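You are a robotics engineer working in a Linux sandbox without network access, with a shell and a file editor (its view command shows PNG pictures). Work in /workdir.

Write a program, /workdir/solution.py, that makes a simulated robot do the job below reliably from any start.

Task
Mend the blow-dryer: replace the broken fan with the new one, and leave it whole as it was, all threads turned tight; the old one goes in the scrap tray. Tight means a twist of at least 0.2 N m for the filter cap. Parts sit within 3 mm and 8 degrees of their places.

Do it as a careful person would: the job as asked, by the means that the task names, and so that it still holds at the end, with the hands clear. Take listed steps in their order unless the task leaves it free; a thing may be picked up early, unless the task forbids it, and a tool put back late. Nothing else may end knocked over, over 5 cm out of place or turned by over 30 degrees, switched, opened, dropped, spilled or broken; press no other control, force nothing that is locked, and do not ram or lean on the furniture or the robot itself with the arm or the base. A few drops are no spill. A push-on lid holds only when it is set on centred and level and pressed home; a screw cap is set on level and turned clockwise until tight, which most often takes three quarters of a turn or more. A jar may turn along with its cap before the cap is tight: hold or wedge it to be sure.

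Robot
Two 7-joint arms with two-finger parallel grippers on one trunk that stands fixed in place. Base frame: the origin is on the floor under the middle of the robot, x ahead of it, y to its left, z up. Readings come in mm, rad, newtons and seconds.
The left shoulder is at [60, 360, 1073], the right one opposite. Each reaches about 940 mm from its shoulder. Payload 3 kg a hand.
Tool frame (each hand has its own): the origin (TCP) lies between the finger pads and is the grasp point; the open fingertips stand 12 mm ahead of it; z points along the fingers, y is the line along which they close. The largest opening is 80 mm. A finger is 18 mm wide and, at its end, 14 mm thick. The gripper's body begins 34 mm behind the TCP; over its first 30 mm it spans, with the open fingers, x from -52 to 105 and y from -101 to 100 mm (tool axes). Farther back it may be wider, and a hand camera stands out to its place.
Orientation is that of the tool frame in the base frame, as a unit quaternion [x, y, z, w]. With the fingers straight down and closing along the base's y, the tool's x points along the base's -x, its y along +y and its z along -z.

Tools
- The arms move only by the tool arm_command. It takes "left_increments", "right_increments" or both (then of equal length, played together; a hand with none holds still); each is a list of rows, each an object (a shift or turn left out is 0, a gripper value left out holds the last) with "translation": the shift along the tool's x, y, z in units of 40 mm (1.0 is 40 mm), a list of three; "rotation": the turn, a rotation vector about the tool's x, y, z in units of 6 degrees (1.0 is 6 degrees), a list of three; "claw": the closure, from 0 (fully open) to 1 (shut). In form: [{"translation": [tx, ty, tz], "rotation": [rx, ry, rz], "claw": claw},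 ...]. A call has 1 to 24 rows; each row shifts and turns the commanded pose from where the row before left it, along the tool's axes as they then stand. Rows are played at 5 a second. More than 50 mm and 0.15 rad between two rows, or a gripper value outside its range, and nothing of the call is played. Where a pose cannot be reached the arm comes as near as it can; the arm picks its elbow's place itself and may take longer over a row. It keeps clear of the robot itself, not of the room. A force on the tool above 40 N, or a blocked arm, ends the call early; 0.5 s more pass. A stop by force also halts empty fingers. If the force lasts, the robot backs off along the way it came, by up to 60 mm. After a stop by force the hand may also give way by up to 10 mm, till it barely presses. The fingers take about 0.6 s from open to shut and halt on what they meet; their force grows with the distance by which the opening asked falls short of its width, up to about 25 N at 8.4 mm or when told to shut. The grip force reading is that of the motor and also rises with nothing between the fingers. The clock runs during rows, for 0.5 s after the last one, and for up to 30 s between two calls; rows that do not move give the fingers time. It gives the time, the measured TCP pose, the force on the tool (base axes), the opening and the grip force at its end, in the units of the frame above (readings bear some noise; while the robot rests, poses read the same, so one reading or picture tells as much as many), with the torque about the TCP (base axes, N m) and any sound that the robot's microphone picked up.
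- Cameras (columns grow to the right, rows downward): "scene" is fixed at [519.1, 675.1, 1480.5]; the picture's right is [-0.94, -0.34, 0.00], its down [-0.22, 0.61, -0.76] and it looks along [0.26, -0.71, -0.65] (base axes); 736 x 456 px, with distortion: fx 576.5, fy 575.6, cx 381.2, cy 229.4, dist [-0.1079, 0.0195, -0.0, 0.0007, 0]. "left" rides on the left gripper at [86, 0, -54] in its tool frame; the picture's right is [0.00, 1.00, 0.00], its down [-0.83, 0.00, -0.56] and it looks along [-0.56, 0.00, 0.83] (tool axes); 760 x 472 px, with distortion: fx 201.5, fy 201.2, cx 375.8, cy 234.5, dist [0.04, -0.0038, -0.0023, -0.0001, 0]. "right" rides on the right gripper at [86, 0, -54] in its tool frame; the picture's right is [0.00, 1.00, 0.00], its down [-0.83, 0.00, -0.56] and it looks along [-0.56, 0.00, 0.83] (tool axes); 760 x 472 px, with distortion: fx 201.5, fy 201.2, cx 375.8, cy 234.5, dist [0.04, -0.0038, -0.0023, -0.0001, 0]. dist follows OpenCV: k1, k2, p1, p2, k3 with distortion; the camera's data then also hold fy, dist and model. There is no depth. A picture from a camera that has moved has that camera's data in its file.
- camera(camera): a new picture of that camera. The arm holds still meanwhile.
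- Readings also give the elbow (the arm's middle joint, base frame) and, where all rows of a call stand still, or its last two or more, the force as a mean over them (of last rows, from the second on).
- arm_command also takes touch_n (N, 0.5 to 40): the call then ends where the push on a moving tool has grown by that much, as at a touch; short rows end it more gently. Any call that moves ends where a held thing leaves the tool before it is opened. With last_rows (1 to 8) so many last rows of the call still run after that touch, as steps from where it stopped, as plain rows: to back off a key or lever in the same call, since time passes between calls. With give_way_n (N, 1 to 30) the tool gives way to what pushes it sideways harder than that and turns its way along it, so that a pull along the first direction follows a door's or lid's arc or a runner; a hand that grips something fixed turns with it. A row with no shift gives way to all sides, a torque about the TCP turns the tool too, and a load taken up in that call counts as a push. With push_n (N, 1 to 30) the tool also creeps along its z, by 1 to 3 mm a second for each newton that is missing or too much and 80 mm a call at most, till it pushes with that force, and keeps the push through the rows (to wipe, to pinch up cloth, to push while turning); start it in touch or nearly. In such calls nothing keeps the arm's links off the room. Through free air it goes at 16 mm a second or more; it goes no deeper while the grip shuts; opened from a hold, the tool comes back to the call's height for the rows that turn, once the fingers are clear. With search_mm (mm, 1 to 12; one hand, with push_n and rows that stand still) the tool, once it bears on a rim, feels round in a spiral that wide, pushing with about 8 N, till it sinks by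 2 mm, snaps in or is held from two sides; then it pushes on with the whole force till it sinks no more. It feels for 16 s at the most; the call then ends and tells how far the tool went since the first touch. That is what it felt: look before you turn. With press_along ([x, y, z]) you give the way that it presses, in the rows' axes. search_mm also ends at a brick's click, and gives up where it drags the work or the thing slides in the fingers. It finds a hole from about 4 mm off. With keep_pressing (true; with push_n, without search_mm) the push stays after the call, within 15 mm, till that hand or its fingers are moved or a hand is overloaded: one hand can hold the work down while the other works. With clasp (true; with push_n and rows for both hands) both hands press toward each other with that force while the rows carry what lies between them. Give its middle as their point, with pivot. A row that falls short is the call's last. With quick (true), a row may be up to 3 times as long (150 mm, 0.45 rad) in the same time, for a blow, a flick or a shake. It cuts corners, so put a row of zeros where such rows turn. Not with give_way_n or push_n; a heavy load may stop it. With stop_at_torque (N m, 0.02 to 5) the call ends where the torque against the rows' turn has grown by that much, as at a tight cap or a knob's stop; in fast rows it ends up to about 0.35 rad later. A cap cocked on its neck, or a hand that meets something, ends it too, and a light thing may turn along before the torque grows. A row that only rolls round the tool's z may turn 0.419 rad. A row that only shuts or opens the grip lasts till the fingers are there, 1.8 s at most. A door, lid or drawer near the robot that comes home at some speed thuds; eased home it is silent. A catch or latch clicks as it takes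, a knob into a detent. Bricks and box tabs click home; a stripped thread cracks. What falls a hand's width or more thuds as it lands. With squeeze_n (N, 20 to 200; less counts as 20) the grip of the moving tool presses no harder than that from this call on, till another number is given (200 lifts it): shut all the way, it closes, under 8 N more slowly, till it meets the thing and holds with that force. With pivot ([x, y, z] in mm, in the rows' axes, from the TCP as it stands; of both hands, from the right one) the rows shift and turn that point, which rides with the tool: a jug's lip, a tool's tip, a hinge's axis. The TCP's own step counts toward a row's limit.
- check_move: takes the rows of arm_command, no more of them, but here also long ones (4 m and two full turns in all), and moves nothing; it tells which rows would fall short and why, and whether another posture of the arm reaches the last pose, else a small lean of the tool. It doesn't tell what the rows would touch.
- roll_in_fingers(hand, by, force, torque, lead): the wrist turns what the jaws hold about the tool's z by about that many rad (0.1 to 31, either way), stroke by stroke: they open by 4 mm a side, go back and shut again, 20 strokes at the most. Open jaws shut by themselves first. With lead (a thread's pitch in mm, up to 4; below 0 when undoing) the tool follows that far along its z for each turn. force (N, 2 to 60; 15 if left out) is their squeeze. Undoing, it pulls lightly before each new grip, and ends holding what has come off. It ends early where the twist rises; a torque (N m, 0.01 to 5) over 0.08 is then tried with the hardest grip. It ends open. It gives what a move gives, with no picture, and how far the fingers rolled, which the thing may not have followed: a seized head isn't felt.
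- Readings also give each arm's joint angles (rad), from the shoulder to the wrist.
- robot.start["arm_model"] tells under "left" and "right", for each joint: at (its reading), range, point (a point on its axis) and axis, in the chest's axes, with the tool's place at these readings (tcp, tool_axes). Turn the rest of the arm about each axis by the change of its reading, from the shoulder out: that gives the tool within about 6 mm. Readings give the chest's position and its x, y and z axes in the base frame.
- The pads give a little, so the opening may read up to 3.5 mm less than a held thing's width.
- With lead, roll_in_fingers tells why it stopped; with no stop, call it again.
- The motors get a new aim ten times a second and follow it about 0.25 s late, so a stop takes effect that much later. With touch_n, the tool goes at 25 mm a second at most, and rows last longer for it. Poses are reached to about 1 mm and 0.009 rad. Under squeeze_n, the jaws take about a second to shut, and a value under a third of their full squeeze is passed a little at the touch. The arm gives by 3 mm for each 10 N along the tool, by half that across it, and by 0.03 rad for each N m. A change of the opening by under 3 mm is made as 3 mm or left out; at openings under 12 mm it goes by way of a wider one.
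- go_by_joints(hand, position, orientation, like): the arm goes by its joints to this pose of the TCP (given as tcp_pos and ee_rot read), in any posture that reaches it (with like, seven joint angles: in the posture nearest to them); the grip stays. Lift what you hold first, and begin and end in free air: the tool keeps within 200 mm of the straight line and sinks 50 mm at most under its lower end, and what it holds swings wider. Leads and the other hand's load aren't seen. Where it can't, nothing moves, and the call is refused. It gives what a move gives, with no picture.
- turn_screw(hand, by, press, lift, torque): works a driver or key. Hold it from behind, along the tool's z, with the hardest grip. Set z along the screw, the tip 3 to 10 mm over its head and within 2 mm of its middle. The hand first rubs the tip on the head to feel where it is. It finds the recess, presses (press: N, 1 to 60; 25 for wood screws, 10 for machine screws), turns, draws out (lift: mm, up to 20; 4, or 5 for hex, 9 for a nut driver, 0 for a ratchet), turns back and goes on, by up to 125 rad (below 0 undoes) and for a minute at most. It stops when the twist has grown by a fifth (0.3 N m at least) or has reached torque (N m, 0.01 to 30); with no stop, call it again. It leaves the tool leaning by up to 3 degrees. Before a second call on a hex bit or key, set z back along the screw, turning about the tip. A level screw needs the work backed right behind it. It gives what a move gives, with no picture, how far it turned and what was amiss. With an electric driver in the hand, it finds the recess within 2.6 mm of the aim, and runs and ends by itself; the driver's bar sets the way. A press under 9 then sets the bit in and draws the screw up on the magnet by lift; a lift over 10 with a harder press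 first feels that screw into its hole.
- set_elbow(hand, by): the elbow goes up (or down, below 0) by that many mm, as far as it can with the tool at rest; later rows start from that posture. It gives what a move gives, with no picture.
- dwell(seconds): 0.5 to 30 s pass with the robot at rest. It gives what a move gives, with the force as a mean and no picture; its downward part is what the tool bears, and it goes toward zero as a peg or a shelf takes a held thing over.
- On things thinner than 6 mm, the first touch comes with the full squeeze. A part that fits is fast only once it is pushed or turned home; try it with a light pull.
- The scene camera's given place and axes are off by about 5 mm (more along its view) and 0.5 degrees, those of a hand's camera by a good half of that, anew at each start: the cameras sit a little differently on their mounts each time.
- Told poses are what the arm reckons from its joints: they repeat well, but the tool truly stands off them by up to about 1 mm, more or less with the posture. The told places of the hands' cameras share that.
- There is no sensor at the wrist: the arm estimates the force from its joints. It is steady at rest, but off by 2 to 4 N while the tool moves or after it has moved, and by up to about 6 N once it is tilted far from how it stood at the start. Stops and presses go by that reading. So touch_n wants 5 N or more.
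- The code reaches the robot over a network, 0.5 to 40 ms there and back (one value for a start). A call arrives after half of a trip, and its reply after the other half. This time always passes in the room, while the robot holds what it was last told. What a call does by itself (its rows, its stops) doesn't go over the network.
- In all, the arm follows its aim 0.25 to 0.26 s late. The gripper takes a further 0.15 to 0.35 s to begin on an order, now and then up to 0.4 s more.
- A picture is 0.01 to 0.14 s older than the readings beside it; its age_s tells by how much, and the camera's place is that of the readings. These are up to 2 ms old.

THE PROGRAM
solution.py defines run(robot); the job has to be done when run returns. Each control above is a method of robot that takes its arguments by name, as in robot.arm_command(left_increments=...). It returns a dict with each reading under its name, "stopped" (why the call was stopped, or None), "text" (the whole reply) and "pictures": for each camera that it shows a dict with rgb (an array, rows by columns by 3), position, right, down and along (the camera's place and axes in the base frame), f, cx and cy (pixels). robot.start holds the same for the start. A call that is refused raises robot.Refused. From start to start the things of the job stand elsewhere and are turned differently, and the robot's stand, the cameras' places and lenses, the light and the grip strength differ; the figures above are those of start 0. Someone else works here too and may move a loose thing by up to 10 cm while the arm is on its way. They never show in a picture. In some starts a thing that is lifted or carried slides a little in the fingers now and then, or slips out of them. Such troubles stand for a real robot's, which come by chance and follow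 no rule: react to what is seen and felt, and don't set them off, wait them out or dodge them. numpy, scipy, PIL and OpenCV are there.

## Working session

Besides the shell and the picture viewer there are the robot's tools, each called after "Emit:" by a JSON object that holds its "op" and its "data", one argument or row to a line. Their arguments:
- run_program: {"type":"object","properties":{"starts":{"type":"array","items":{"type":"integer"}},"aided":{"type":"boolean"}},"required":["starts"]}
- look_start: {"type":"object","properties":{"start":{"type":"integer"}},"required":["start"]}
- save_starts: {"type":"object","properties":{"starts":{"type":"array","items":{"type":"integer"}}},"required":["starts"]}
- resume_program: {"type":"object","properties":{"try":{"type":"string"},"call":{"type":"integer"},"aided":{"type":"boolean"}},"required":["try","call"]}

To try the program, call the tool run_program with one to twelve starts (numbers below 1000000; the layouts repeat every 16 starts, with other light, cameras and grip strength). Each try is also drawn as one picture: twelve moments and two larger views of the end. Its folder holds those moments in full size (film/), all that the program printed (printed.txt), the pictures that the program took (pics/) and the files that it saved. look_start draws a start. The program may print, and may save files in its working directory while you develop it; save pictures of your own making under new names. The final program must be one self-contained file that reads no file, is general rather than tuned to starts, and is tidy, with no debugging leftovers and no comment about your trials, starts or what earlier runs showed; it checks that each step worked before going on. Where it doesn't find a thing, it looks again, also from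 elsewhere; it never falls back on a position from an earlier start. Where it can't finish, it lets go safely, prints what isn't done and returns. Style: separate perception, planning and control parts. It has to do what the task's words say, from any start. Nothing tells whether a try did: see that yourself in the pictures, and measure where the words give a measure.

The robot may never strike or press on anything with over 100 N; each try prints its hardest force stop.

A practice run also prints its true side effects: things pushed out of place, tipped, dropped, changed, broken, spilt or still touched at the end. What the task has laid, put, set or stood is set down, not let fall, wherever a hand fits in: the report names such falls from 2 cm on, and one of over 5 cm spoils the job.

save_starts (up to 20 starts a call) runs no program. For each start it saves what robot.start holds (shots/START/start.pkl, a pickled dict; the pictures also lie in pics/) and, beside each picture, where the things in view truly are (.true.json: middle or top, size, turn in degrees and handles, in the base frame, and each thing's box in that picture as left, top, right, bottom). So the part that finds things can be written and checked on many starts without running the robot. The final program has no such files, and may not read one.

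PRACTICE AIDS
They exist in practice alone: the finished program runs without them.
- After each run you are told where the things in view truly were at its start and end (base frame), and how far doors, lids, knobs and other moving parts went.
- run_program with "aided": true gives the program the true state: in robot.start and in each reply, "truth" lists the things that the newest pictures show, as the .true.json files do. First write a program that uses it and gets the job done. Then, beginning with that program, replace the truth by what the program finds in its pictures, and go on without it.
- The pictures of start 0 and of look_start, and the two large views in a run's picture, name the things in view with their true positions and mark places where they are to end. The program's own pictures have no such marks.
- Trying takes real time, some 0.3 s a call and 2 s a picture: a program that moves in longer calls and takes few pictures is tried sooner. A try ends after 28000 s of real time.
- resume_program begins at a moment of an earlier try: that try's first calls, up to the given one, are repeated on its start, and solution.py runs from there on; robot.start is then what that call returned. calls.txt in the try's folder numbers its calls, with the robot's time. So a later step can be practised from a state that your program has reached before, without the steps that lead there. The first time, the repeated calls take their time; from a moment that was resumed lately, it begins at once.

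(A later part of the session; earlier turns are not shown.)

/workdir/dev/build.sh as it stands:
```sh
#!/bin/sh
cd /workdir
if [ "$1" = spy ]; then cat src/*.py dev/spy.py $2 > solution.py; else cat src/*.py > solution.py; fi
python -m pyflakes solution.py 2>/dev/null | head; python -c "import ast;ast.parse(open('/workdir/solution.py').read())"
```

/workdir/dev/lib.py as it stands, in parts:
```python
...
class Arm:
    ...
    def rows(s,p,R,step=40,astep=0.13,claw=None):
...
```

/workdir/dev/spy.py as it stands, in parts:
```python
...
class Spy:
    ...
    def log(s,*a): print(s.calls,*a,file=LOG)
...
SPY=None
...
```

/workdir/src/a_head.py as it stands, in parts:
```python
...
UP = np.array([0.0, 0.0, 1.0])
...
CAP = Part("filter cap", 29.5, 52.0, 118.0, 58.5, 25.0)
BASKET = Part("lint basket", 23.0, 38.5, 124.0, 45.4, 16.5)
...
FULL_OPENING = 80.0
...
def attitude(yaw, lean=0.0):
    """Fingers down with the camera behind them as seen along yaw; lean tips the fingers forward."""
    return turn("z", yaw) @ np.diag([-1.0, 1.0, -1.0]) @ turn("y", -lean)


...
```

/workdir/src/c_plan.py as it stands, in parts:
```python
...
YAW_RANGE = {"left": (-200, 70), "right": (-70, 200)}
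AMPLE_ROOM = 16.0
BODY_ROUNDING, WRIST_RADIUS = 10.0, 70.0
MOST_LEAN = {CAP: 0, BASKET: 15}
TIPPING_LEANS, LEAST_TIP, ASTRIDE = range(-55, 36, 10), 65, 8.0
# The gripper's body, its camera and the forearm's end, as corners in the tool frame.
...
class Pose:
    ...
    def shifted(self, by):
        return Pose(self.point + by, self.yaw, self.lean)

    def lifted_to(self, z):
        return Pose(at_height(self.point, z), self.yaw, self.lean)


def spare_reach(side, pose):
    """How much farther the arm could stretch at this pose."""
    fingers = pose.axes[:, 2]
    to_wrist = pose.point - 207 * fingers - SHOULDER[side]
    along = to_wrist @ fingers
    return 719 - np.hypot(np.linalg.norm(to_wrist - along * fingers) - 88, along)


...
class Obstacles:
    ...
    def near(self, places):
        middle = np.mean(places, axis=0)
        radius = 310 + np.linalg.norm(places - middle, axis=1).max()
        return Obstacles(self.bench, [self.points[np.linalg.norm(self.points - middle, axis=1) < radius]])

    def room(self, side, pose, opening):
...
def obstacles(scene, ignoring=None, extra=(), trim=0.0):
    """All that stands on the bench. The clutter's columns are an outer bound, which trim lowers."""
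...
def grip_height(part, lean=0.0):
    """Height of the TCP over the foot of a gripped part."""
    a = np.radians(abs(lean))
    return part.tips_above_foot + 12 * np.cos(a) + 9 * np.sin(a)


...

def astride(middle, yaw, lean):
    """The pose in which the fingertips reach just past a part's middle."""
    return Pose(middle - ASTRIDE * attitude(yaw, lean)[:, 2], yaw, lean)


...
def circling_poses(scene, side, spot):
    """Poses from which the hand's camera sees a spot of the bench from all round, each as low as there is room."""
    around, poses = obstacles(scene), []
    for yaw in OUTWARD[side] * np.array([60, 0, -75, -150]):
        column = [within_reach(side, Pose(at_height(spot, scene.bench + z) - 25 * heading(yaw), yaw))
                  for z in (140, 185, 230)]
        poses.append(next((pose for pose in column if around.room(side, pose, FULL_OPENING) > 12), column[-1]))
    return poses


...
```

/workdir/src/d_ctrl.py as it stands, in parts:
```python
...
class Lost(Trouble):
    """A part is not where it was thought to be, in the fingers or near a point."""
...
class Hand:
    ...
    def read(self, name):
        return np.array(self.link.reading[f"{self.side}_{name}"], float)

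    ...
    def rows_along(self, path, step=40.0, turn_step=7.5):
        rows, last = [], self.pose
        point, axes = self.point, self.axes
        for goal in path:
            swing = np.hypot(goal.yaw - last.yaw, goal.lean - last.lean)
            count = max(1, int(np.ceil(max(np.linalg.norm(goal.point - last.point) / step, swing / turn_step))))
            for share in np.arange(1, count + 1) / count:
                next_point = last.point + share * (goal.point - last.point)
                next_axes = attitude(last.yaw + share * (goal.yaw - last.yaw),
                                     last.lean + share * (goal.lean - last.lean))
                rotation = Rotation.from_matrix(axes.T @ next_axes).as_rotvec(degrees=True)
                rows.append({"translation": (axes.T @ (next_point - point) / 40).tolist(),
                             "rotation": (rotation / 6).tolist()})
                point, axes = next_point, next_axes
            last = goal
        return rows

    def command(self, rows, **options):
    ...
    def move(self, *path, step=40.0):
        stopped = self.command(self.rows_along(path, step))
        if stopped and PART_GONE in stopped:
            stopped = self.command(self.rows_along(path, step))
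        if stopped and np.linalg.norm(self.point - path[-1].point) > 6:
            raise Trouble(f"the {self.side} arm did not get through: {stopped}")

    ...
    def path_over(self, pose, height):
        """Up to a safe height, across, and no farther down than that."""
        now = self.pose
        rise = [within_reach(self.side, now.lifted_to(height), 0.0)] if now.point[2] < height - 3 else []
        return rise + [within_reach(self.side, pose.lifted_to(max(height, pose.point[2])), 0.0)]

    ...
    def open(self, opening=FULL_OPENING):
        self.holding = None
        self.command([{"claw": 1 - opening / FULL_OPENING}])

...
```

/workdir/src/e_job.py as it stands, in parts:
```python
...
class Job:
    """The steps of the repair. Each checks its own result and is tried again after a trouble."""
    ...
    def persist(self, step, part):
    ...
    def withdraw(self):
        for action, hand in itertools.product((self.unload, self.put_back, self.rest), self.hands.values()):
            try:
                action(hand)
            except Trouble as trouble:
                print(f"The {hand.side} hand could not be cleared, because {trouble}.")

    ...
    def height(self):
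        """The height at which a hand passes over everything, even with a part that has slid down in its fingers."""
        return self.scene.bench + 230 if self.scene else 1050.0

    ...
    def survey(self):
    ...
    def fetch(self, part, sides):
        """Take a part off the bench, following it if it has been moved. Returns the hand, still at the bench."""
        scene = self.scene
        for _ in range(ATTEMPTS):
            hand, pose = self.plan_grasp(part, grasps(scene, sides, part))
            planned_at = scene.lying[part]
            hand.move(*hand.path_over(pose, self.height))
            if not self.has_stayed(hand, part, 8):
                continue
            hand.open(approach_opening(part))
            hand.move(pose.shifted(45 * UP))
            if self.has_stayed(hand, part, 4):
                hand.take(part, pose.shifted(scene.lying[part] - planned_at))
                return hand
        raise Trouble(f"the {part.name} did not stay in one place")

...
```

View /workdir/dev/v.png

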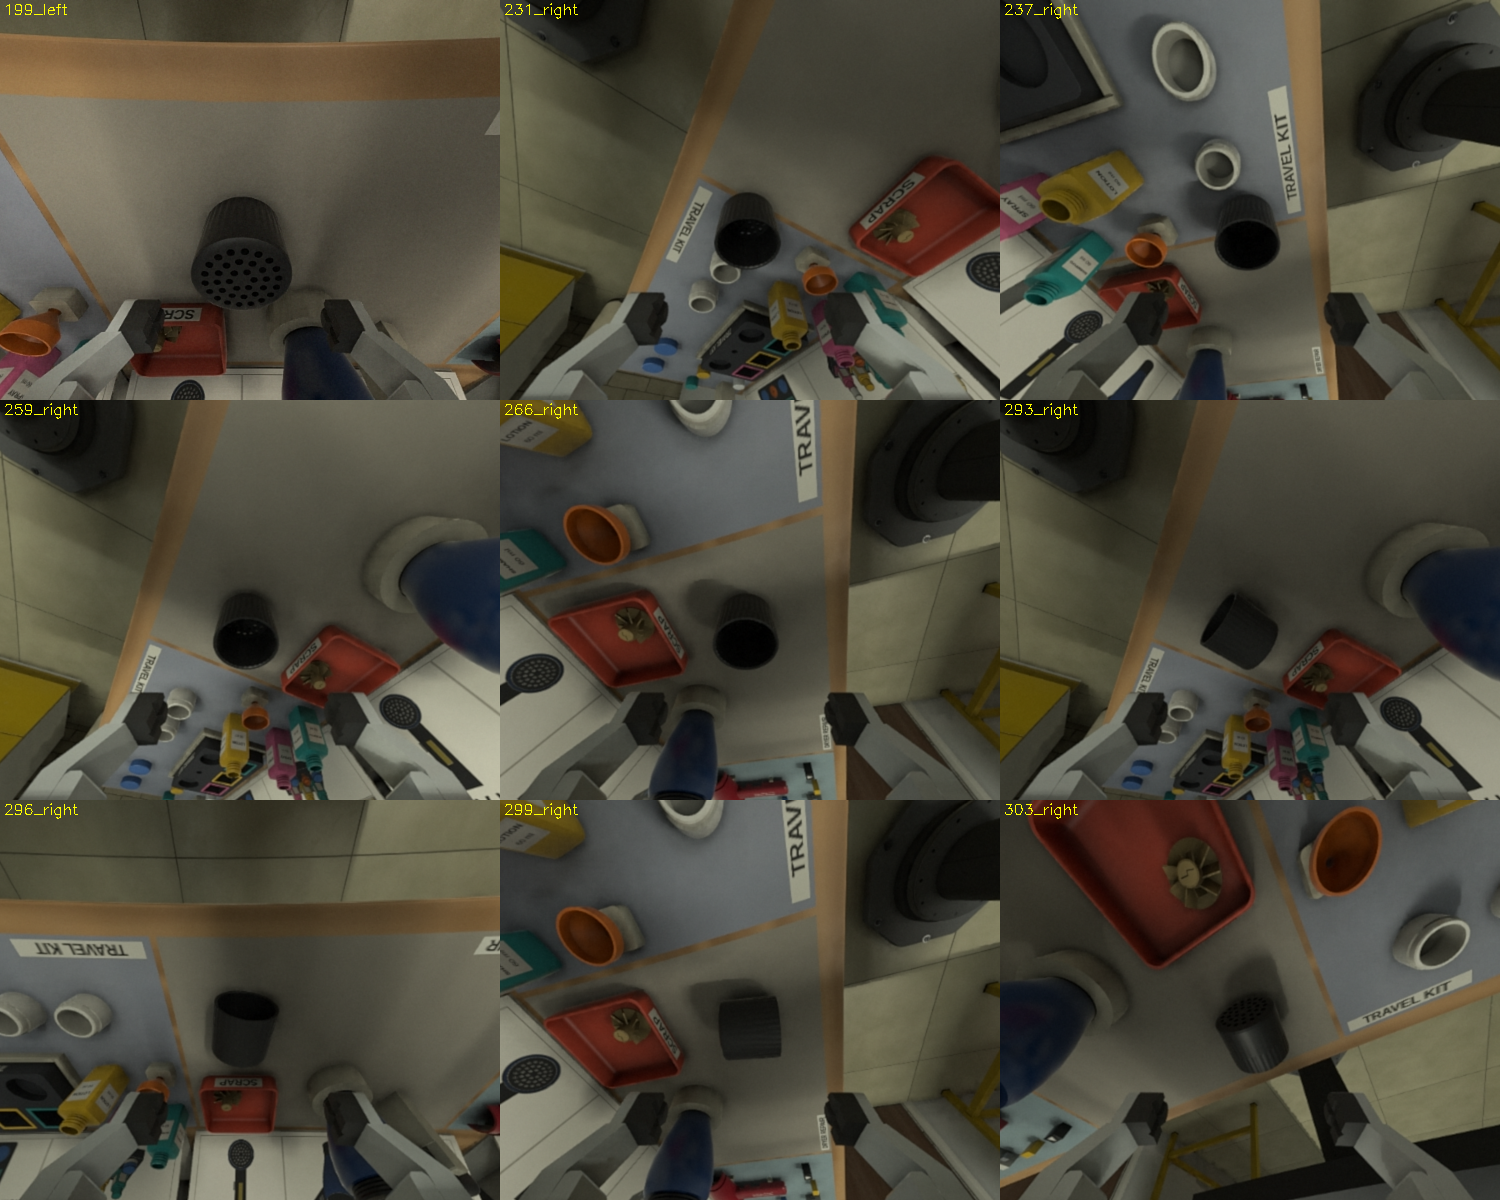

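```bash
cd /workdir; python - <<'E'
def sub(p,*pairs):
    s=open(p).read()
    for a,b in pairs:
        assert a in s,(p,a); s=s.replace(a,b)
    open(p,'w').write(s)
sub('src/c_plan.py',('''AMPLE_ROOM = 16.0
''','''AMPLE_ROOM = 16.0
# Over the bench: here a hand passes over everything, even with a part that has slid down in its fingers.
PASSING_HEIGHT = 230.0
'''),('''def spare_reach(side, pose):''','''def steps_between(start, goal, step, turn_step):
    """The poses after start, up to goal, at most a step in mm and a turn in degrees apart."""
    shift, yaw, lean = goal.point - start.point, goal.yaw - start.yaw, goal.lean - start.lean
    count = max(1, int(np.ceil(max(np.linalg.norm(shift) / step, np.hypot(yaw, lean) / turn_step))))
    return [Pose(start.point + share * shift, start.yaw + share * yaw, start.lean + share * lean)
            for share in np.arange(1, count + 1) / count]


def spare_reach(side, pose):'''),('''def astride(middle, yaw, lean):''','''def carrying_height(scene, side, part, start, goal):
    """The least height at which a hand and the part it holds pass well clear of everything."""
    around = obstacles(scene, ignoring=part).near([start.point, goal.point])
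    bulk = np.hypot(part.radius, grip_height(part)) + AMPLE_ROOM

    def is_clear(pose):
        return (np.linalg.norm(around.points - pose.point, axis=1).min(initial=np.inf) > bulk
                and around.room(side, pose, FULL_OPENING) > 12)

    heights = np.arange(max(start.point[2], goal.point[2]) + 40, scene.bench + PASSING_HEIGHT, 20)
    clear = (z for z in heights if all(map(is_clear, steps_between(start.lifted_to(z), goal.lifted_to(z), 15, 7.5))))
    return next(clear, scene.bench + PASSING_HEIGHT)


def astride(middle, yaw, lean):'''),
("for z in (140, 185, 230)]","for z in (140, 185, PASSING_HEIGHT)]"))
sub('src/d_ctrl.py',('''        rows, last = [], self.pose
        point, axes = self.point, self.axes
        for goal in path:
            swing = np.hypot(goal.yaw - last.yaw, goal.lean - last.lean)
            count = max(1, int(np.ceil(max(np.linalg.norm(goal.point - last.point) / step, swing / turn_step))))
            for share in np.arange(1, count + 1) / count:
                next_point = last.point + share * (goal.point - last.point)
                next_axes = attitude(last.yaw + share * (goal.yaw - last.yaw),
                                     last.lean + share * (goal.lean - last.lean))
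                rotation = Rotation.from_matrix(axes.T @ next_axes).as_rotvec(degrees=True)
                rows.append({"translation": (axes.T @ (next_point - point) / 40).tolist(),
                             "rotation": (rotation / 6).tolist()})
                point, axes = next_point, next_axes
            last = goal
        return rows
''','''        rows, point, axes = [], self.point, self.axes
        for start, goal in itertools.pairwise([self.pose, *path]):
            for pose in steps_between(start, goal, step, turn_step):
                rotation = Rotation.from_matrix(axes.T @ pose.axes).as_rotvec(degrees=True)
                rows.append({"translation": (axes.T @ (pose.point - point) / 40).tolist(),
                             "rotation": (rotation / 6).tolist()})
                point, axes = pose.point, pose.axes
        return rows
'''))
sub('src/e_job.py',('''        """The height at which a hand passes over everything, even with a part that has slid down in its fingers."""
        return self.scene.bench + 230 if''','''        return self.scene.bench + PASSING_HEIGHT if'''),
('''            hand.move(*hand.path_over(pose, self.height))
        hand.move(pose.shifted(32 * UP))''','''            hand.move(*hand.path_over(pose, carrying_height(self.scene, hand.side, part, hand.pose, pose)))
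        hand.move(pose.shifted(32 * UP))'''))
E
cat >> dev/spy.py <<'E'
_ch=carrying_height
def carrying_height(sc,side,part,a,b):
    t=time.process_time(); z=_ch(sc,side,part,a,b); SPY.log('carry',part.name,round(z-sc.bench),'%.1fs'%(time.process_time()-t)); return z
E
sed -i 's/^SEED=1/SEED=2/' dev/t_drop.py; dev/build.sh; python dev/lint.py; dev/build.sh spy
```

```text
unused numpy 12
undefined set()
long [] lines 1631
```

Emit:
{"op": "run_program", "data": {
  "starts": [45,46,11],
  "aided": true
}}

```text
start 45: the program ran to its end; ended at 352 s after 204 calls; force stops 0; side effects: none; picture: runs/035_start45/film.png
truly, at the start (base frame, mm): new fan middle [707.0, 249.0, 752.0], turned -74.0 degrees; filter cap middle [778.0, 112.0, 884.0], turned -25.0 degrees; scrap tray top [808.0, -18.0, 744.0], turned -90.0 degrees; little pot middle [663.0, -156.0, 753.0], turned -90.0 degrees; little pot middle [663.0, -236.0, 753.0], turned -90.0 degrees; little funnel middle [753.0, -116.0, 762.0], turned -90.0 degrees; cord inlet middle [646.0, 355.0, 750.0], turned -90.0 degrees; square lotion bottle middle [758.0, -183.0, 779.0], turned -82.0 degrees; capacitor middle [638.0, 435.0, 750.0], turned -90.0 degrees; square shampoo bottle middle [838.0, -116.0, 779.0], turned -82.0 degrees; square spray bottle middle [838.0, -183.0, 779.0], turned -82.0 degrees; blow-dryer body middle [800.0, 158.0, 813.0], turned -25.0 degrees; scrap tray middle [808.0, -18.0, 753.0], turned -90.0 degrees
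truly, at the end (base frame, mm): lint basket middle [778.0, 114.0, 883.0], turned -25.0 degrees; filter cap middle [778.0, 113.0, 884.0], turned -27.0 degrees; broken fan middle [793.0, -34.0, 756.0], turned -65.0 degrees; scrap tray top [808.0, -18.0, 744.0], turned -90.0 degrees; capacitor middle [638.0, 435.0, 750.0], turned -90.0 degrees; cord inlet middle [646.0, 355.0, 750.0], turned -90.0 degrees; pot lid middle [663.0, -406.0, 746.0], turned -90.0 degrees; little pot middle [663.0, -236.0, 753.0], turned -90.0 degrees; cold shot button middle [716.0, 507.0, 750.0], turned -90.0 degrees; bottle cap middle [758.0, -456.0, 748.0], turned -90.0 degrees; little pot middle [663.0, -156.0, 753.0], turned -90.0 degrees; kit caddy middle [788.0, -321.0, 754.0], turned -90.0 degrees; top shell middle [780.0, 398.0, 763.0], turned -90.0 degrees; square lotion bottle middle [758.0, -183.0, 779.0], turned -82.0 degrees
The blow-dryer is mended.

start 46: the program ran to its end; ended at 365 s after 208 calls; force stops 0; side effects: none; picture: runs/035_start46/film.png
truly, at the start (base frame, mm): new fan middle [689.0, 122.0, 752.0], turned -81.0 degrees; filter cap middle [778.0, 12.0, 884.0], turned -25.0 degrees; scrap tray top [808.0, -118.0, 744.0], turned -90.0 degrees; little pot middle [663.0, -256.0, 753.0], turned -90.0 degrees; little pot middle [663.0, -336.0, 753.0], turned -90.0 degrees; cord inlet middle [646.0, 255.0, 750.0], turned -90.0 degrees; little funnel middle [753.0, -216.0, 762.0], turned -90.0 degrees; square lotion bottle middle [758.0, -283.0, 779.0], turned -82.0 degrees; capacitor middle [638.0, 335.0, 750.0], turned -90.0 degrees; switch block middle [646.0, 406.0, 750.0], turned -90.0 degrees; pot lid middle [663.0,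 -506.0, 746.0], turned -90.0 degrees
truly, at the end (base frame, mm): lint basket middle [777.0, 12.0, 883.0], turned -27.0 degrees; filter cap middle [777.0, 12.0, 884.0], turned -27.0 degrees; broken fan middle [802.0, -116.0, 756.0], turned -115.0 degrees; scrap tray top [809.0, -118.0, 744.0], turned -90.0 degrees; capacitor middle [638.0, 335.0, 750.0], turned -90.0 degrees; switch block middle [646.0, 406.0, 750.0], turned -90.0 degrees; little pot middle [663.0, -336.0, 753.0], turned -90.0 degrees; cord inlet middle [646.0, 255.0, 750.0], turned -90.0 degrees; little pot middle [663.0, -256.0, 753.0], turned -90.0 degrees; pot lid middle [663.0, -506.0, 746.0], turned -90.0 degrees; cold shot button middle [716.0, 406.0, 750.0], turned -90.0 degrees; square lotion bottle middle [758.0, -283.0, 779.0], turned -82.0 degrees; bottom shell middle [740.0, 493.0, 771.0], turned -90.0 degrees; little funnel middle [753.0, -216.0, 762.0], turned -90.0 degrees; kit caddy middle [788.0, -421.0, 754.0], turned -90.0 degrees; top shell middle [780.0, 298.0, 763.0], turned -90.0 degrees
The blow-dryer is mended.

start 11: the program ran to its end; ended at 359 s after 201 calls; force stops 0; side effects: none; picture: runs/035_start11/film.png
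truly, at the start (base frame, mm): lint basket middle [728.0, 62.0, 883.0], turned -25.0 degrees; new fan middle [670.0, 233.0, 752.0], turned -92.0 degrees; filter cap middle [728.0, 62.0, 884.0], turned -25.0 degrees; scrap tray top [614.0, 75.0, 744.0], turned -7.0 degrees; little funnel middle [703.0, -166.0, 762.0], turned -90.0 degrees; little pot middle [613.0, -206.0, 753.0], turned -90.0 degrees; capacitor middle [588.0, 385.0, 750.0], turned -90.0 degrees; square lotion bottle middle [708.0, -233.0, 779.0], turned -82.0 degrees; blow-dryer body middle [750.0, 108.0, 813.0], turned -25.0 degrees; cord inlet middle [596.0, 305.0, 750.0], turned -90.0 degrees; switch block middle [596.0, 457.0, 750.0], turned -90.0 degrees; square shampoo bottle middle [788.0, -166.0, 779.0], turned -82.0 degrees; little pot middle [613.0, -286.0, 753.0], turned -90.0 degrees; cold shot button middle [666.0, 456.0, 750.0], turned -90.0 degrees; scrap tray middle [614.0, 75.0, 753.0], turned -7.0 degrees; square spray bottle middle [788.0, -233.0, 779.0], turned -82.0 degrees
truly, at the end (base frame, mm): lint basket middle [729.0, 63.0, 883.0], turned -24.0 degrees; filter cap middle [729.0, 62.0, 884.0], turned -11.0 degrees; broken fan middle [614.0, 76.0, 756.0], turned -95.0 degrees; scrap tray top [615.0, 75.0, 744.0], turned -7.0 degrees; capacitor middle [588.0, 385.0, 750.0], turned -90.0 degrees; cord inlet middle [596.0, 305.0, 750.0], turned -90.0 degrees; switch block middle [596.0, 457.0, 750.0], turned -90.0 degrees; pot lid middle [613.0, -456.0, 746.0], turned -90.0 degrees; little pot middle [613.0, -286.0, 753.0], turned -90.0 degrees; cold shot button middle [666.0, 456.0, 750.0], turned -90.0 degrees; little pot middle [613.0, -206.0, 753.0], turned -90.0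 degrees; square lotion bottle middle [708.0, -233.0, 779.0], turned -82.0 degrees; kit caddy middle [738.0, -371.0, 754.0], turned -90.0 degrees; bottle cap middle [708.0, -506.0, 748.0], turned -90.0 degrees; top shell middle [730.0, 348.0, 763.0], turned -90.0 degrees; bottom shell middle [690.0, 543.0, 771.0], turned -90.0 degrees
The blow-dryer is mended.
```

```bash
cd /workdir
cat > dev/t_tumble.py <<'E'

def run(robot):
    global SPY
    SPY=Spy(robot); job=SPY.job=Job(SPY)
    rng=np.random.default_rng(int(np.sum(SPY.start['pictures']['scene']['rgb'][::9,::9]))+1)
    out=[]
    try:
        job.survey(); sc=job.scene; job.persist(job.set_aside,CAP); job.persist(job.set_aside,BASKET)
        def tumble(part):
            if tumble.done: return
            h=job.fetch(part,[job.worker.side]); sc.lying.pop(part); tumble.done=True
            p=sc.axis+(-95,rng.uniform(-130,130),215); a=Pose(p,rng.choice([-90,90] if h.side=='right' else [-90,-90,60])+rng.uniform(-15,8),rng.choice([-1,1])*rng.uniform(35,50))
            a=Pose(p,np.clip(a.yaw,*YAW_RANGE[h.side]),a.lean)
            h.move(*h.path_over(Pose(p,a.yaw),job.height),a); h.open(); SPY.log('THROW',part.name); h.move(Pose(p+15*UP,a.yaw))
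            raise Lost('thrown',h.point)
        for part in (CAP,BASKET,CAP):
            tumble.done=False; n=SPY.calls
            try: job.persist(tumble,part); r='ok'
            except Trouble as t: r=str(t)
            t=SPY.known[part.name]; out.append((part.name,r,t['tilt'],SPY.calls-n))
            if r!='ok': break
    except Exception: print(traceback.format_exc()[-400:])
    job.withdraw(); print(out); SPY.log('END',0)
E
dev/build.sh spy dev/t_tumble.py
```

```text
(no output)
```

Emit:
{"op": "run_program", "data": {
  "starts": [13,10,11,15,3,6],
  "aided": true
}}

```text
start 13: the program ran to its end; ended at 396 s after 227 calls; force stops 0; side effects: none; picture: runs/036_start13/film.png
truly, at the start (base frame, mm): new fan middle [708.0, 249.0, 752.0], turned -74.0 degrees; filter cap middle [778.0, 112.0, 884.0], turned -25.0 degrees; scrap tray top [808.0, -18.0, 744.0], turned -90.0 degrees; little pot middle [663.0, -156.0, 753.0], turned -90.0 degrees; little funnel middle [753.0, -116.0, 762.0], turned -90.0 degrees; little pot middle [663.0, -236.0, 753.0], turned -90.0 degrees; square lotion bottle middle [758.0, -183.0, 779.0], turned -82.0 degrees; square shampoo bottle middle [838.0, -116.0, 779.0], turned -82.0 degrees; square spray bottle middle [838.0, -183.0, 779.0], turned -82.0 degrees; scrap tray middle [808.0, -18.0, 753.0], turned -90.0 degrees; blow-dryer body middle [800.0, 158.0, 813.0], turned -25.0 degrees; kit caddy middle [788.0, -321.0, 754.0], turned -90.0 degrees; cord inlet middle [646.0, 355.0, 750.0], turned -90.0 degrees; pot lid middle [663.0, -406.0, 746.0], turned -90.0 degrees; capacitor middle [638.0, 435.0, 750.0], turned -90.0 degrees
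truly, at the end (base frame, mm): lint basket middle [583.0, -184.0, 759.0], turned -38.0 degrees; new fan middle [708.0, 249.0, 752.0], turned -74.0 degrees; filter cap middle [684.0, 44.0, 766.0], turned 164.0 degrees; broken fan middle [779.0, 112.0, 883.0], turned -25.0 degrees; scrap tray top [808.0, -18.0, 744.0], turned -90.0 degrees; capacitor middle [638.0, 435.0, 750.0], turned -90.0 degrees; cord inlet middle [646.0, 355.0, 750.0], turned -90.0 degrees; pot lid middle [663.0, -406.0, 746.0], turned -90.0 degrees; switch block middle [646.0, 506.0, 750.0], turned -90.0 degrees; little pot middle [663.0, -236.0, 753.0], turned -90.0 degrees; cold shot button middle [716.0, 506.0, 750.0], turned -90.0 degrees; little pot middle [672.0, -165.0, 753.0], turned -90.0 degrees; bottle cap middle [758.0, -456.0, 748.0], turned -90.0 degrees; kit caddy middle [788.0, -321.0, 754.0], turned -90.0 degrees; top shell middle [780.0, 398.0, 763.0], turned -90.0 degrees; square lotion bottle middle [758.0, -183.0, 779.0], turned -82.0 degrees
Trying again, because thrown.
Trying again, because thrown.
[('filter cap', 'ok', 0, 96), ('lint basket', 'the lint basket was not found on the bench', 180, 61)]

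start 10: the program ran to its end; ended at 429 s after 260 calls; force stops 0; side effects: none; picture: runs/036_start10/film.png
truly, at the start (base frame, mm): new fan middle [687.0, -9.0, 752.0], turned -83.0 degrees; filter cap middle [778.0, -88.0, 884.0], turned -25.0 degrees; scrap tray top [808.0, -218.0, 744.0], turned -90.0 degrees; capacitor middle [638.0, 235.0, 750.0], turned -90.0 degrees; switch block middle [646.0, 307.0, 750.0], turned -90.0 degrees; cold shot button middle [716.0, 307.0, 750.0], turned -90.0 degrees; cord inlet middle [646.0, 155.0, 750.0], turned -90.0 degrees; top shell middle [780.0, 198.0, 763.0], turned -90.0 degrees; bottom shell middle [740.0, 393.0, 771.0], turned -90.0 degrees; mouth grille middle [732.0, 520.0, 761.0], turned 0.0 degrees; blow-dryer body middle [800.0, -42.0, 813.0], turned -25.0 degrees; travel dryer leaflet middle [985.0, 395.0, 873.0], turned -90.0 degrees; little pot middle [663.0, -356.0, 753.0], turned -90.0 degrees; heater middle [828.0, 530.0, 760.0], turned -180.0 degrees
truly, at the end (base frame, mm): lint basket middle [729.0, -172.0, 769.0], turned 151.0 degrees; new fan middle [687.0, -9.0, 752.0], turned -83.0 degrees; filter cap middle [675.0, -147.0, 766.0], turned 154.0 degrees; broken fan middle [779.0, -88.0, 883.0], turned -24.0 degrees; scrap tray top [808.0, -218.0, 744.0], turned -90.0 degrees; switch block middle [646.0, 307.0, 750.0], turned -90.0 degrees; little pot middle [663.0, -356.0, 753.0], turned -90.0 degrees; little pot middle [663.0, -436.0, 753.0], turned -90.0 degrees; capacitor middle [638.0, 235.0, 750.0], turned -90.0 degrees; cold shot button middle [716.0, 307.0, 750.0], turned -90.0 degrees; square lotion bottle middle [758.0, -383.0, 779.0], turned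 -82.0 degrees; little funnel middle [753.0, -316.0, 762.0], turned -90.0 degrees; bottom shell middle [740.0, 393.0, 771.0], turned -90.0 degrees; mouth grille middle [732.0, 520.0, 761.0], turned 0.0 degrees; cord inlet middle [646.0, 155.0, 750.0], turned -90.0 degrees; pot lid middle [663.0, -606.0, 746.0], turned -90.0 degrees
Trying again, because the lint basket slipped out of the fingers.
Trying again, because the lint basket is not where it was.
Trying again, because the lint basket is not where it was.
Trying again, because the lint basket is not where it was.
Trying again, because the lint basket is not where it was.
Trying again, because the lint basket is not where it was.
Trying again, because the lint basket is not where it was.
4, in search
    scene.lying[part] = self.stand_up(part, found.middle) if part in CUPS else found
                        ~~~~~~~~~~~~~^^^^^^^^^^^^^^^^^^^^
  File "solution.py", line 1534, in stand_up
    lie = self.look_round(part, spot)
  File "solution.py", line 1417, in look_round
    raise Lost(f"the {part.name} is not where it was", spot)
<run_path>.Lost: the lint basket is not where it was

[]

start 11: the program ran to its end; ended at 550 s after 313 calls; force stops 0; side effects: none; picture: runs/036_start11/film.png
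truly, at the start (base frame, mm): lint basket middle [728.0, 62.0, 883.0], turned -25.0 degrees; new fan middle [670.0, 233.0, 752.0], turned -92.0 degrees; filter cap middle [728.0, 62.0, 884.0], turned -25.0 degrees; scrap tray top [614.0, 75.0, 744.0], turned -7.0 degrees; little funnel middle [703.0, -166.0, 762.0], turned -90.0 degrees; little pot middle [613.0, -206.0, 753.0], turned -90.0 degrees; capacitor middle [588.0, 385.0, 750.0], turned -90.0 degrees; square lotion bottle middle [708.0, -233.0, 779.0], turned -82.0 degrees; blow-dryer body middle [750.0, 108.0, 813.0], turned -25.0 degrees; cord inlet middle [596.0, 305.0, 750.0], turned -90.0 degrees; switch block middle [596.0, 457.0, 750.0], turned -90.0 degrees; square shampoo bottle middle [788.0, -166.0, 779.0], turned -82.0 degrees; little pot middle [613.0, -286.0, 753.0], turned -90.0 degrees; cold shot button middle [666.0, 456.0, 750.0], turned -90.0 degrees; scrap tray middle [614.0, 75.0, 753.0], turned -7.0 degrees; square spray bottle middle [788.0, -233.0, 779.0], turned -82.0 degrees
truly, at the end (base frame, mm): lint basket middle [779.0, -68.0, 759.0], turned -40.0 degrees; new fan middle [696.0, 249.0, 752.0], turned -89.0 degrees; filter cap middle [663.0, -62.0, 766.0], turned -21.0 degrees; broken fan middle [729.0, 63.0, 883.0], turned -25.0 degrees; scrap tray top [612.0, 76.0, 744.0], turned -11.0 degrees; capacitor middle [588.0, 385.0, 750.0], turned -90.0 degrees; cord inlet middle [595.0, 305.0, 750.0], turned -86.0 degrees; switch block middle [596.0, 457.0, 750.0], turned -90.0 degrees; pot lid middle [613.0, -456.0, 746.0], turned -90.0 degrees; little pot middle [613.0, -286.0, 753.0], turned -90.0 degrees; cold shot button middle [666.0, 456.0, 750.0], turned -90.0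 degrees; little pot middle [613.0, -206.0, 753.0], turned -90.0 degrees; square lotion bottle middle [708.0, -233.0, 779.0], turned -82.0 degrees; kit caddy middle [738.0, -371.0, 754.0], turned -90.0 degrees; top shell middle [730.0, 353.0, 763.0], turned -94.0 degrees; bottle cap middle [708.0, -506.0, 748.0], turned -90.0 degrees
Trying again, because thrown.
Trying again, because the lint basket slipped out of the fingers.
Trying again, because thrown.
[('filter cap', 'ok', 0, 101), ('lint basket', 'ok', 0, 45), ('filter cap', 'ok', 0, 99)]

start 15: the program ran to its end; ended at 740 s after 443 calls; force stops 7, the hardest at 59 N; side effects: none; picture: runs/036_start15/film.png
truly, at the start (base frame, mm): new fan middle [574.0, 157.0, 752.0], turned -127.0 degrees; filter cap middle [728.0, 112.0, 884.0], turned -25.0 degrees; scrap tray top [758.0, -18.0, 744.0], turned -90.0 degrees; cord inlet middle [596.0, 355.0, 750.0], turned -90.0 degrees; capacitor middle [588.0, 435.0, 750.0], turned -90.0 degrees; blow-dryer body middle [750.0, 158.0, 813.0], turned -25.0 degrees; top shell middle [730.0, 398.0, 763.0], turned -90.0 degrees; square lotion bottle middle [708.0, -183.0, 779.0], turned -82.0 degrees; little funnel middle [703.0, -116.0, 762.0], turned -90.0 degrees; switch block middle [596.0, 507.0, 750.0], turned -90.0 degrees; square spray bottle middle [788.0, -183.0, 779.0], turned -82.0 degrees; cold shot button middle [666.0, 506.0, 750.0], turned -90.0 degrees; square shampoo bottle middle [788.0, -116.0, 779.0], turned -82.0 degrees; little pot middle [613.0, -156.0, 753.0], turned -90.0 degrees; little pot middle [613.0, -236.0, 753.0], turned -90.0 degrees; kit caddy middle [738.0, -321.0, 754.0], turned -90.0 degrees
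truly, at the end (base frame, mm): lint basket middle [671.0, 144.0, 763.0], turned -110.0 degrees; new fan middle [574.0, 157.0, 752.0], turned -127.0 degrees; filter cap middle [651.0, 219.0, 766.0], turned 77.0 degrees; broken fan middle [728.0, 112.0, 883.0], turned -25.0 degrees; scrap tray top [758.0, -18.0, 744.0], turned -90.0 degrees; cord inlet middle [596.0, 355.0, 750.0], turned -90.0 degrees; capacitor middle [588.0, 435.0, 750.0], turned -90.0 degrees; pot lid middle [613.0, -406.0, 746.0], turned -90.0 degrees; switch block middle [596.0, 507.0, 750.0], turned -90.0 degrees; little pot middle [613.0, -236.0, 753.0], turned -90.0 degrees; bottle cap middle [708.0, -456.0, 748.0], turned -90.0 degrees; kit caddy middle [738.0, -321.0, 754.0], turned -90.0 degrees; little pot middle [613.0, -156.0, 753.0], turned -90.0 degrees; top shell middle [730.0, 398.0, 763.0], turned -90.0 degrees; square lotion bottle middle [708.0, -183.0, 779.0], turned -82.0 degrees; blow-dryer body middle [750.0, 158.0, 813.0], turned -25.0 degrees
Trying again, because thrown.
Trying again, because thrown.
Trying again, because the left arm did not get through: stopped in row 1 (left hand): the force on the tool passed its limit at 55 N (the readings are from after the stop); the commanded pose is now the measured one.
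Trying again, because the left arm did not get through: stopped in row 1 (left hand): the force on the tool passed its limit at 46 N (the readings are from after the stop); the commanded pose is now the measured one.
Trying again, because the left arm did not get through: stopped in row 1 (left hand): the force on the tool passed its limit at 50 N (the readings are from after the stop); the commanded pose is now the measured one.
Trying again, because the left arm did not get through: stopped in row 1 (left hand): the force on the tool passed its limit at 43 N (the readings are from after the stop); the commanded pose is now the measured one.
Trying again, because the left arm did not get through: stopped in row 1 (left hand): the force on the tool passed its limit at 46 N (the readings are from after the stop); the commanded pose is now the measured one.
Trying again, because the left arm did not get through: stopped in row 1 (left hand): the force on the tool passed its limit at 59 N (the readings are from after the stop); the commanded pose is now the measured one.
[('filter cap', 'ok', 0, 123), ('lint basket', 'the left arm did not get through: stopped in row 1 (left hand): the force on the tool passed its limit at 52 N (the readings are from after the stop); the commanded pose is now the measured one', 90, 255)]

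start 3: the program ran to its end; ended at 231 s after 127 calls; force stops 0; side effects: sd cover on the floor; picture: runs/036_start3/film.png
truly, at the start (base frame, mm): lint basket middle [778.0, 12.0, 883.0], turned -25.0 degrees; new fan middle [680.0, 128.0, 752.0], turned -111.0 degrees; filter cap middle [778.0, 12.0, 884.0], turned -25.0 degrees; scrap tray top [808.0, -118.0, 744.0], turned -90.0 degrees; little pot middle [663.0, -256.0, 753.0], turned -90.0 degrees; cord inlet middle [646.0, 255.0, 750.0], turned -90.0 degrees; square lotion bottle middle [758.0, -283.0, 779.0], turned -82.0 degrees; little pot middle [663.0, -336.0, 753.0], turned -90.0 degrees; little funnel middle [753.0, -216.0, 762.0], turned -90.0 degrees; capacitor middle [638.0, 335.0, 750.0], turned -90.0 degrees; blow-dryer body middle [800.0, 58.0, 813.0], turned -25.0 degrees; top shell middle [780.0, 298.0, 763.0], turned -90.0 degrees; square spray bottle middle [838.0, -283.0, 779.0], turned -82.0 degrees; square shampoo bottle middle [838.0, -216.0, 779.0], turned -82.0 degrees; switch block middle [646.0, 406.0, 750.0], turned -90.0 degrees; cold shot button middle [716.0, 406.0, 750.0], turned -90.0 degrees
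truly, at the end (base frame, mm): lint basket middle [616.0, -11.0, 759.0], turned -33.0 degrees; new fan middle [680.0, 128.0, 752.0], turned -111.0 degrees; broken fan middle [778.0, 11.0, 883.0], turned -25.0 degrees; scrap tray top [808.0, -118.0, 744.0], turned -90.0 degrees; capacitor middle [638.0, 335.0, 750.0], turned -90.0 degrees; switch block middle [646.0, 406.0, 750.0], turned -90.0 degrees; little pot middle [663.0, -336.0, 753.0], turned -90.0 degrees; cord inlet middle [646.0, 255.0, 750.0], turned -90.0 degrees; little pot middle [663.0, -256.0, 753.0], turned -90.0 degrees; pot lid middle [663.0, -506.0, 746.0], turned -90.0 degrees; cold shot button middle [716.0, 406.0, 750.0], turned -90.0 degrees; square lotion bottle middle [758.0, -283.0, 779.0], turned -82.0 degrees; bottom shell middle [740.0, 493.0, 771.0], turned -90.0 degrees; little funnel middle [753.0, -216.0, 762.0], turned -90.0 degrees; kit caddy middle [788.0, -421.0, 754.0], turned -90.0 degrees; top shell middle [780.0, 298.0, 763.0], turned -90.0 degrees
Trying again, because thrown.
[('filter cap', 'the filter cap was not found on the bench', 90, 57)]

start 6: the program ran to its end; ended at 230 s after 126 calls; force stops 0; side effects: sd cover on the floor; picture: runs/036_start6/film.png
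truly, at the start (base frame, mm): new fan middle [574.0, 135.0, 752.0], turned -119.0 degrees; filter cap middle [728.0, 12.0, 884.0], turned -25.0 degrees; scrap tray top [758.0, -118.0, 744.0], turned -90.0 degrees; little funnel middle [703.0, -216.0, 762.0], turned -90.0 degrees; square lotion bottle middle [708.0, -283.0, 779.0], turned -82.0 degrees; little pot middle [613.0, -256.0, 753.0], turned -90.0 degrees; cord inlet middle [596.0, 255.0, 750.0], turned -90.0 degrees; square shampoo bottle middle [788.0, -216.0, 779.0], turned -82.0 degrees; square spray bottle middle [788.0, -283.0, 779.0], turned -82.0 degrees; little pot middle [613.0, -336.0, 753.0], turned -90.0 degrees; capacitor middle [588.0, 335.0, 750.0], turned -90.0 degrees; scrap tray middle [758.0, -118.0, 753.0], turned -90.0 degrees; blow-dryer body middle [750.0, 58.0, 813.0], turned -25.0 degrees; kit caddy middle [738.0, -421.0, 754.0], turned -90.0 degrees; switch block middle [596.0, 407.0, 750.0], turned -90.0 degrees; top shell middle [730.0, 298.0, 763.0], turned -90.0 degrees
truly, at the end (base frame, mm): lint basket middle [659.0, 102.0, 759.0], turned -25.0 degrees; new fan middle [570.0, 144.0, 752.0], turned -117.0 degrees; filter cap middle [664.0, 1197.0, 29.0], turned 62.0 degrees; broken fan middle [728.0, 12.0, 883.0], turned -25.0 degrees; scrap tray top [758.0, -118.0, 744.0], turned -90.0 degrees; capacitor middle [588.0, 335.0, 750.0], turned -90.0 degrees; switch block middle [596.0, 407.0, 750.0], turned -90.0 degrees; little pot middle [613.0, -336.0, 753.0], turned -90.0 degrees; cord inlet middle [596.0, 255.0, 750.0], turned -90.0 degrees; little pot middle [613.0, -256.0, 753.0], turned -90.0 degrees; cold shot button middle [666.0, 406.0, 750.0], turned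 -90.0 degrees; pot lid middle [613.0, -506.0, 746.0], turned -90.0 degrees; square lotion bottle middle [708.0, -283.0, 779.0], turned -82.0 degrees; bottom shell middle [690.0, 493.0, 771.0], turned -90.0 degrees; little funnel middle [703.0, -216.0, 762.0], turned -90.0 degrees; kit caddy middle [738.0, -421.0, 754.0], turned -90.0 degrees
Trying again, because thrown.
[('filter cap', 'the filter cap was not found on the bench', 90, 58)]
```

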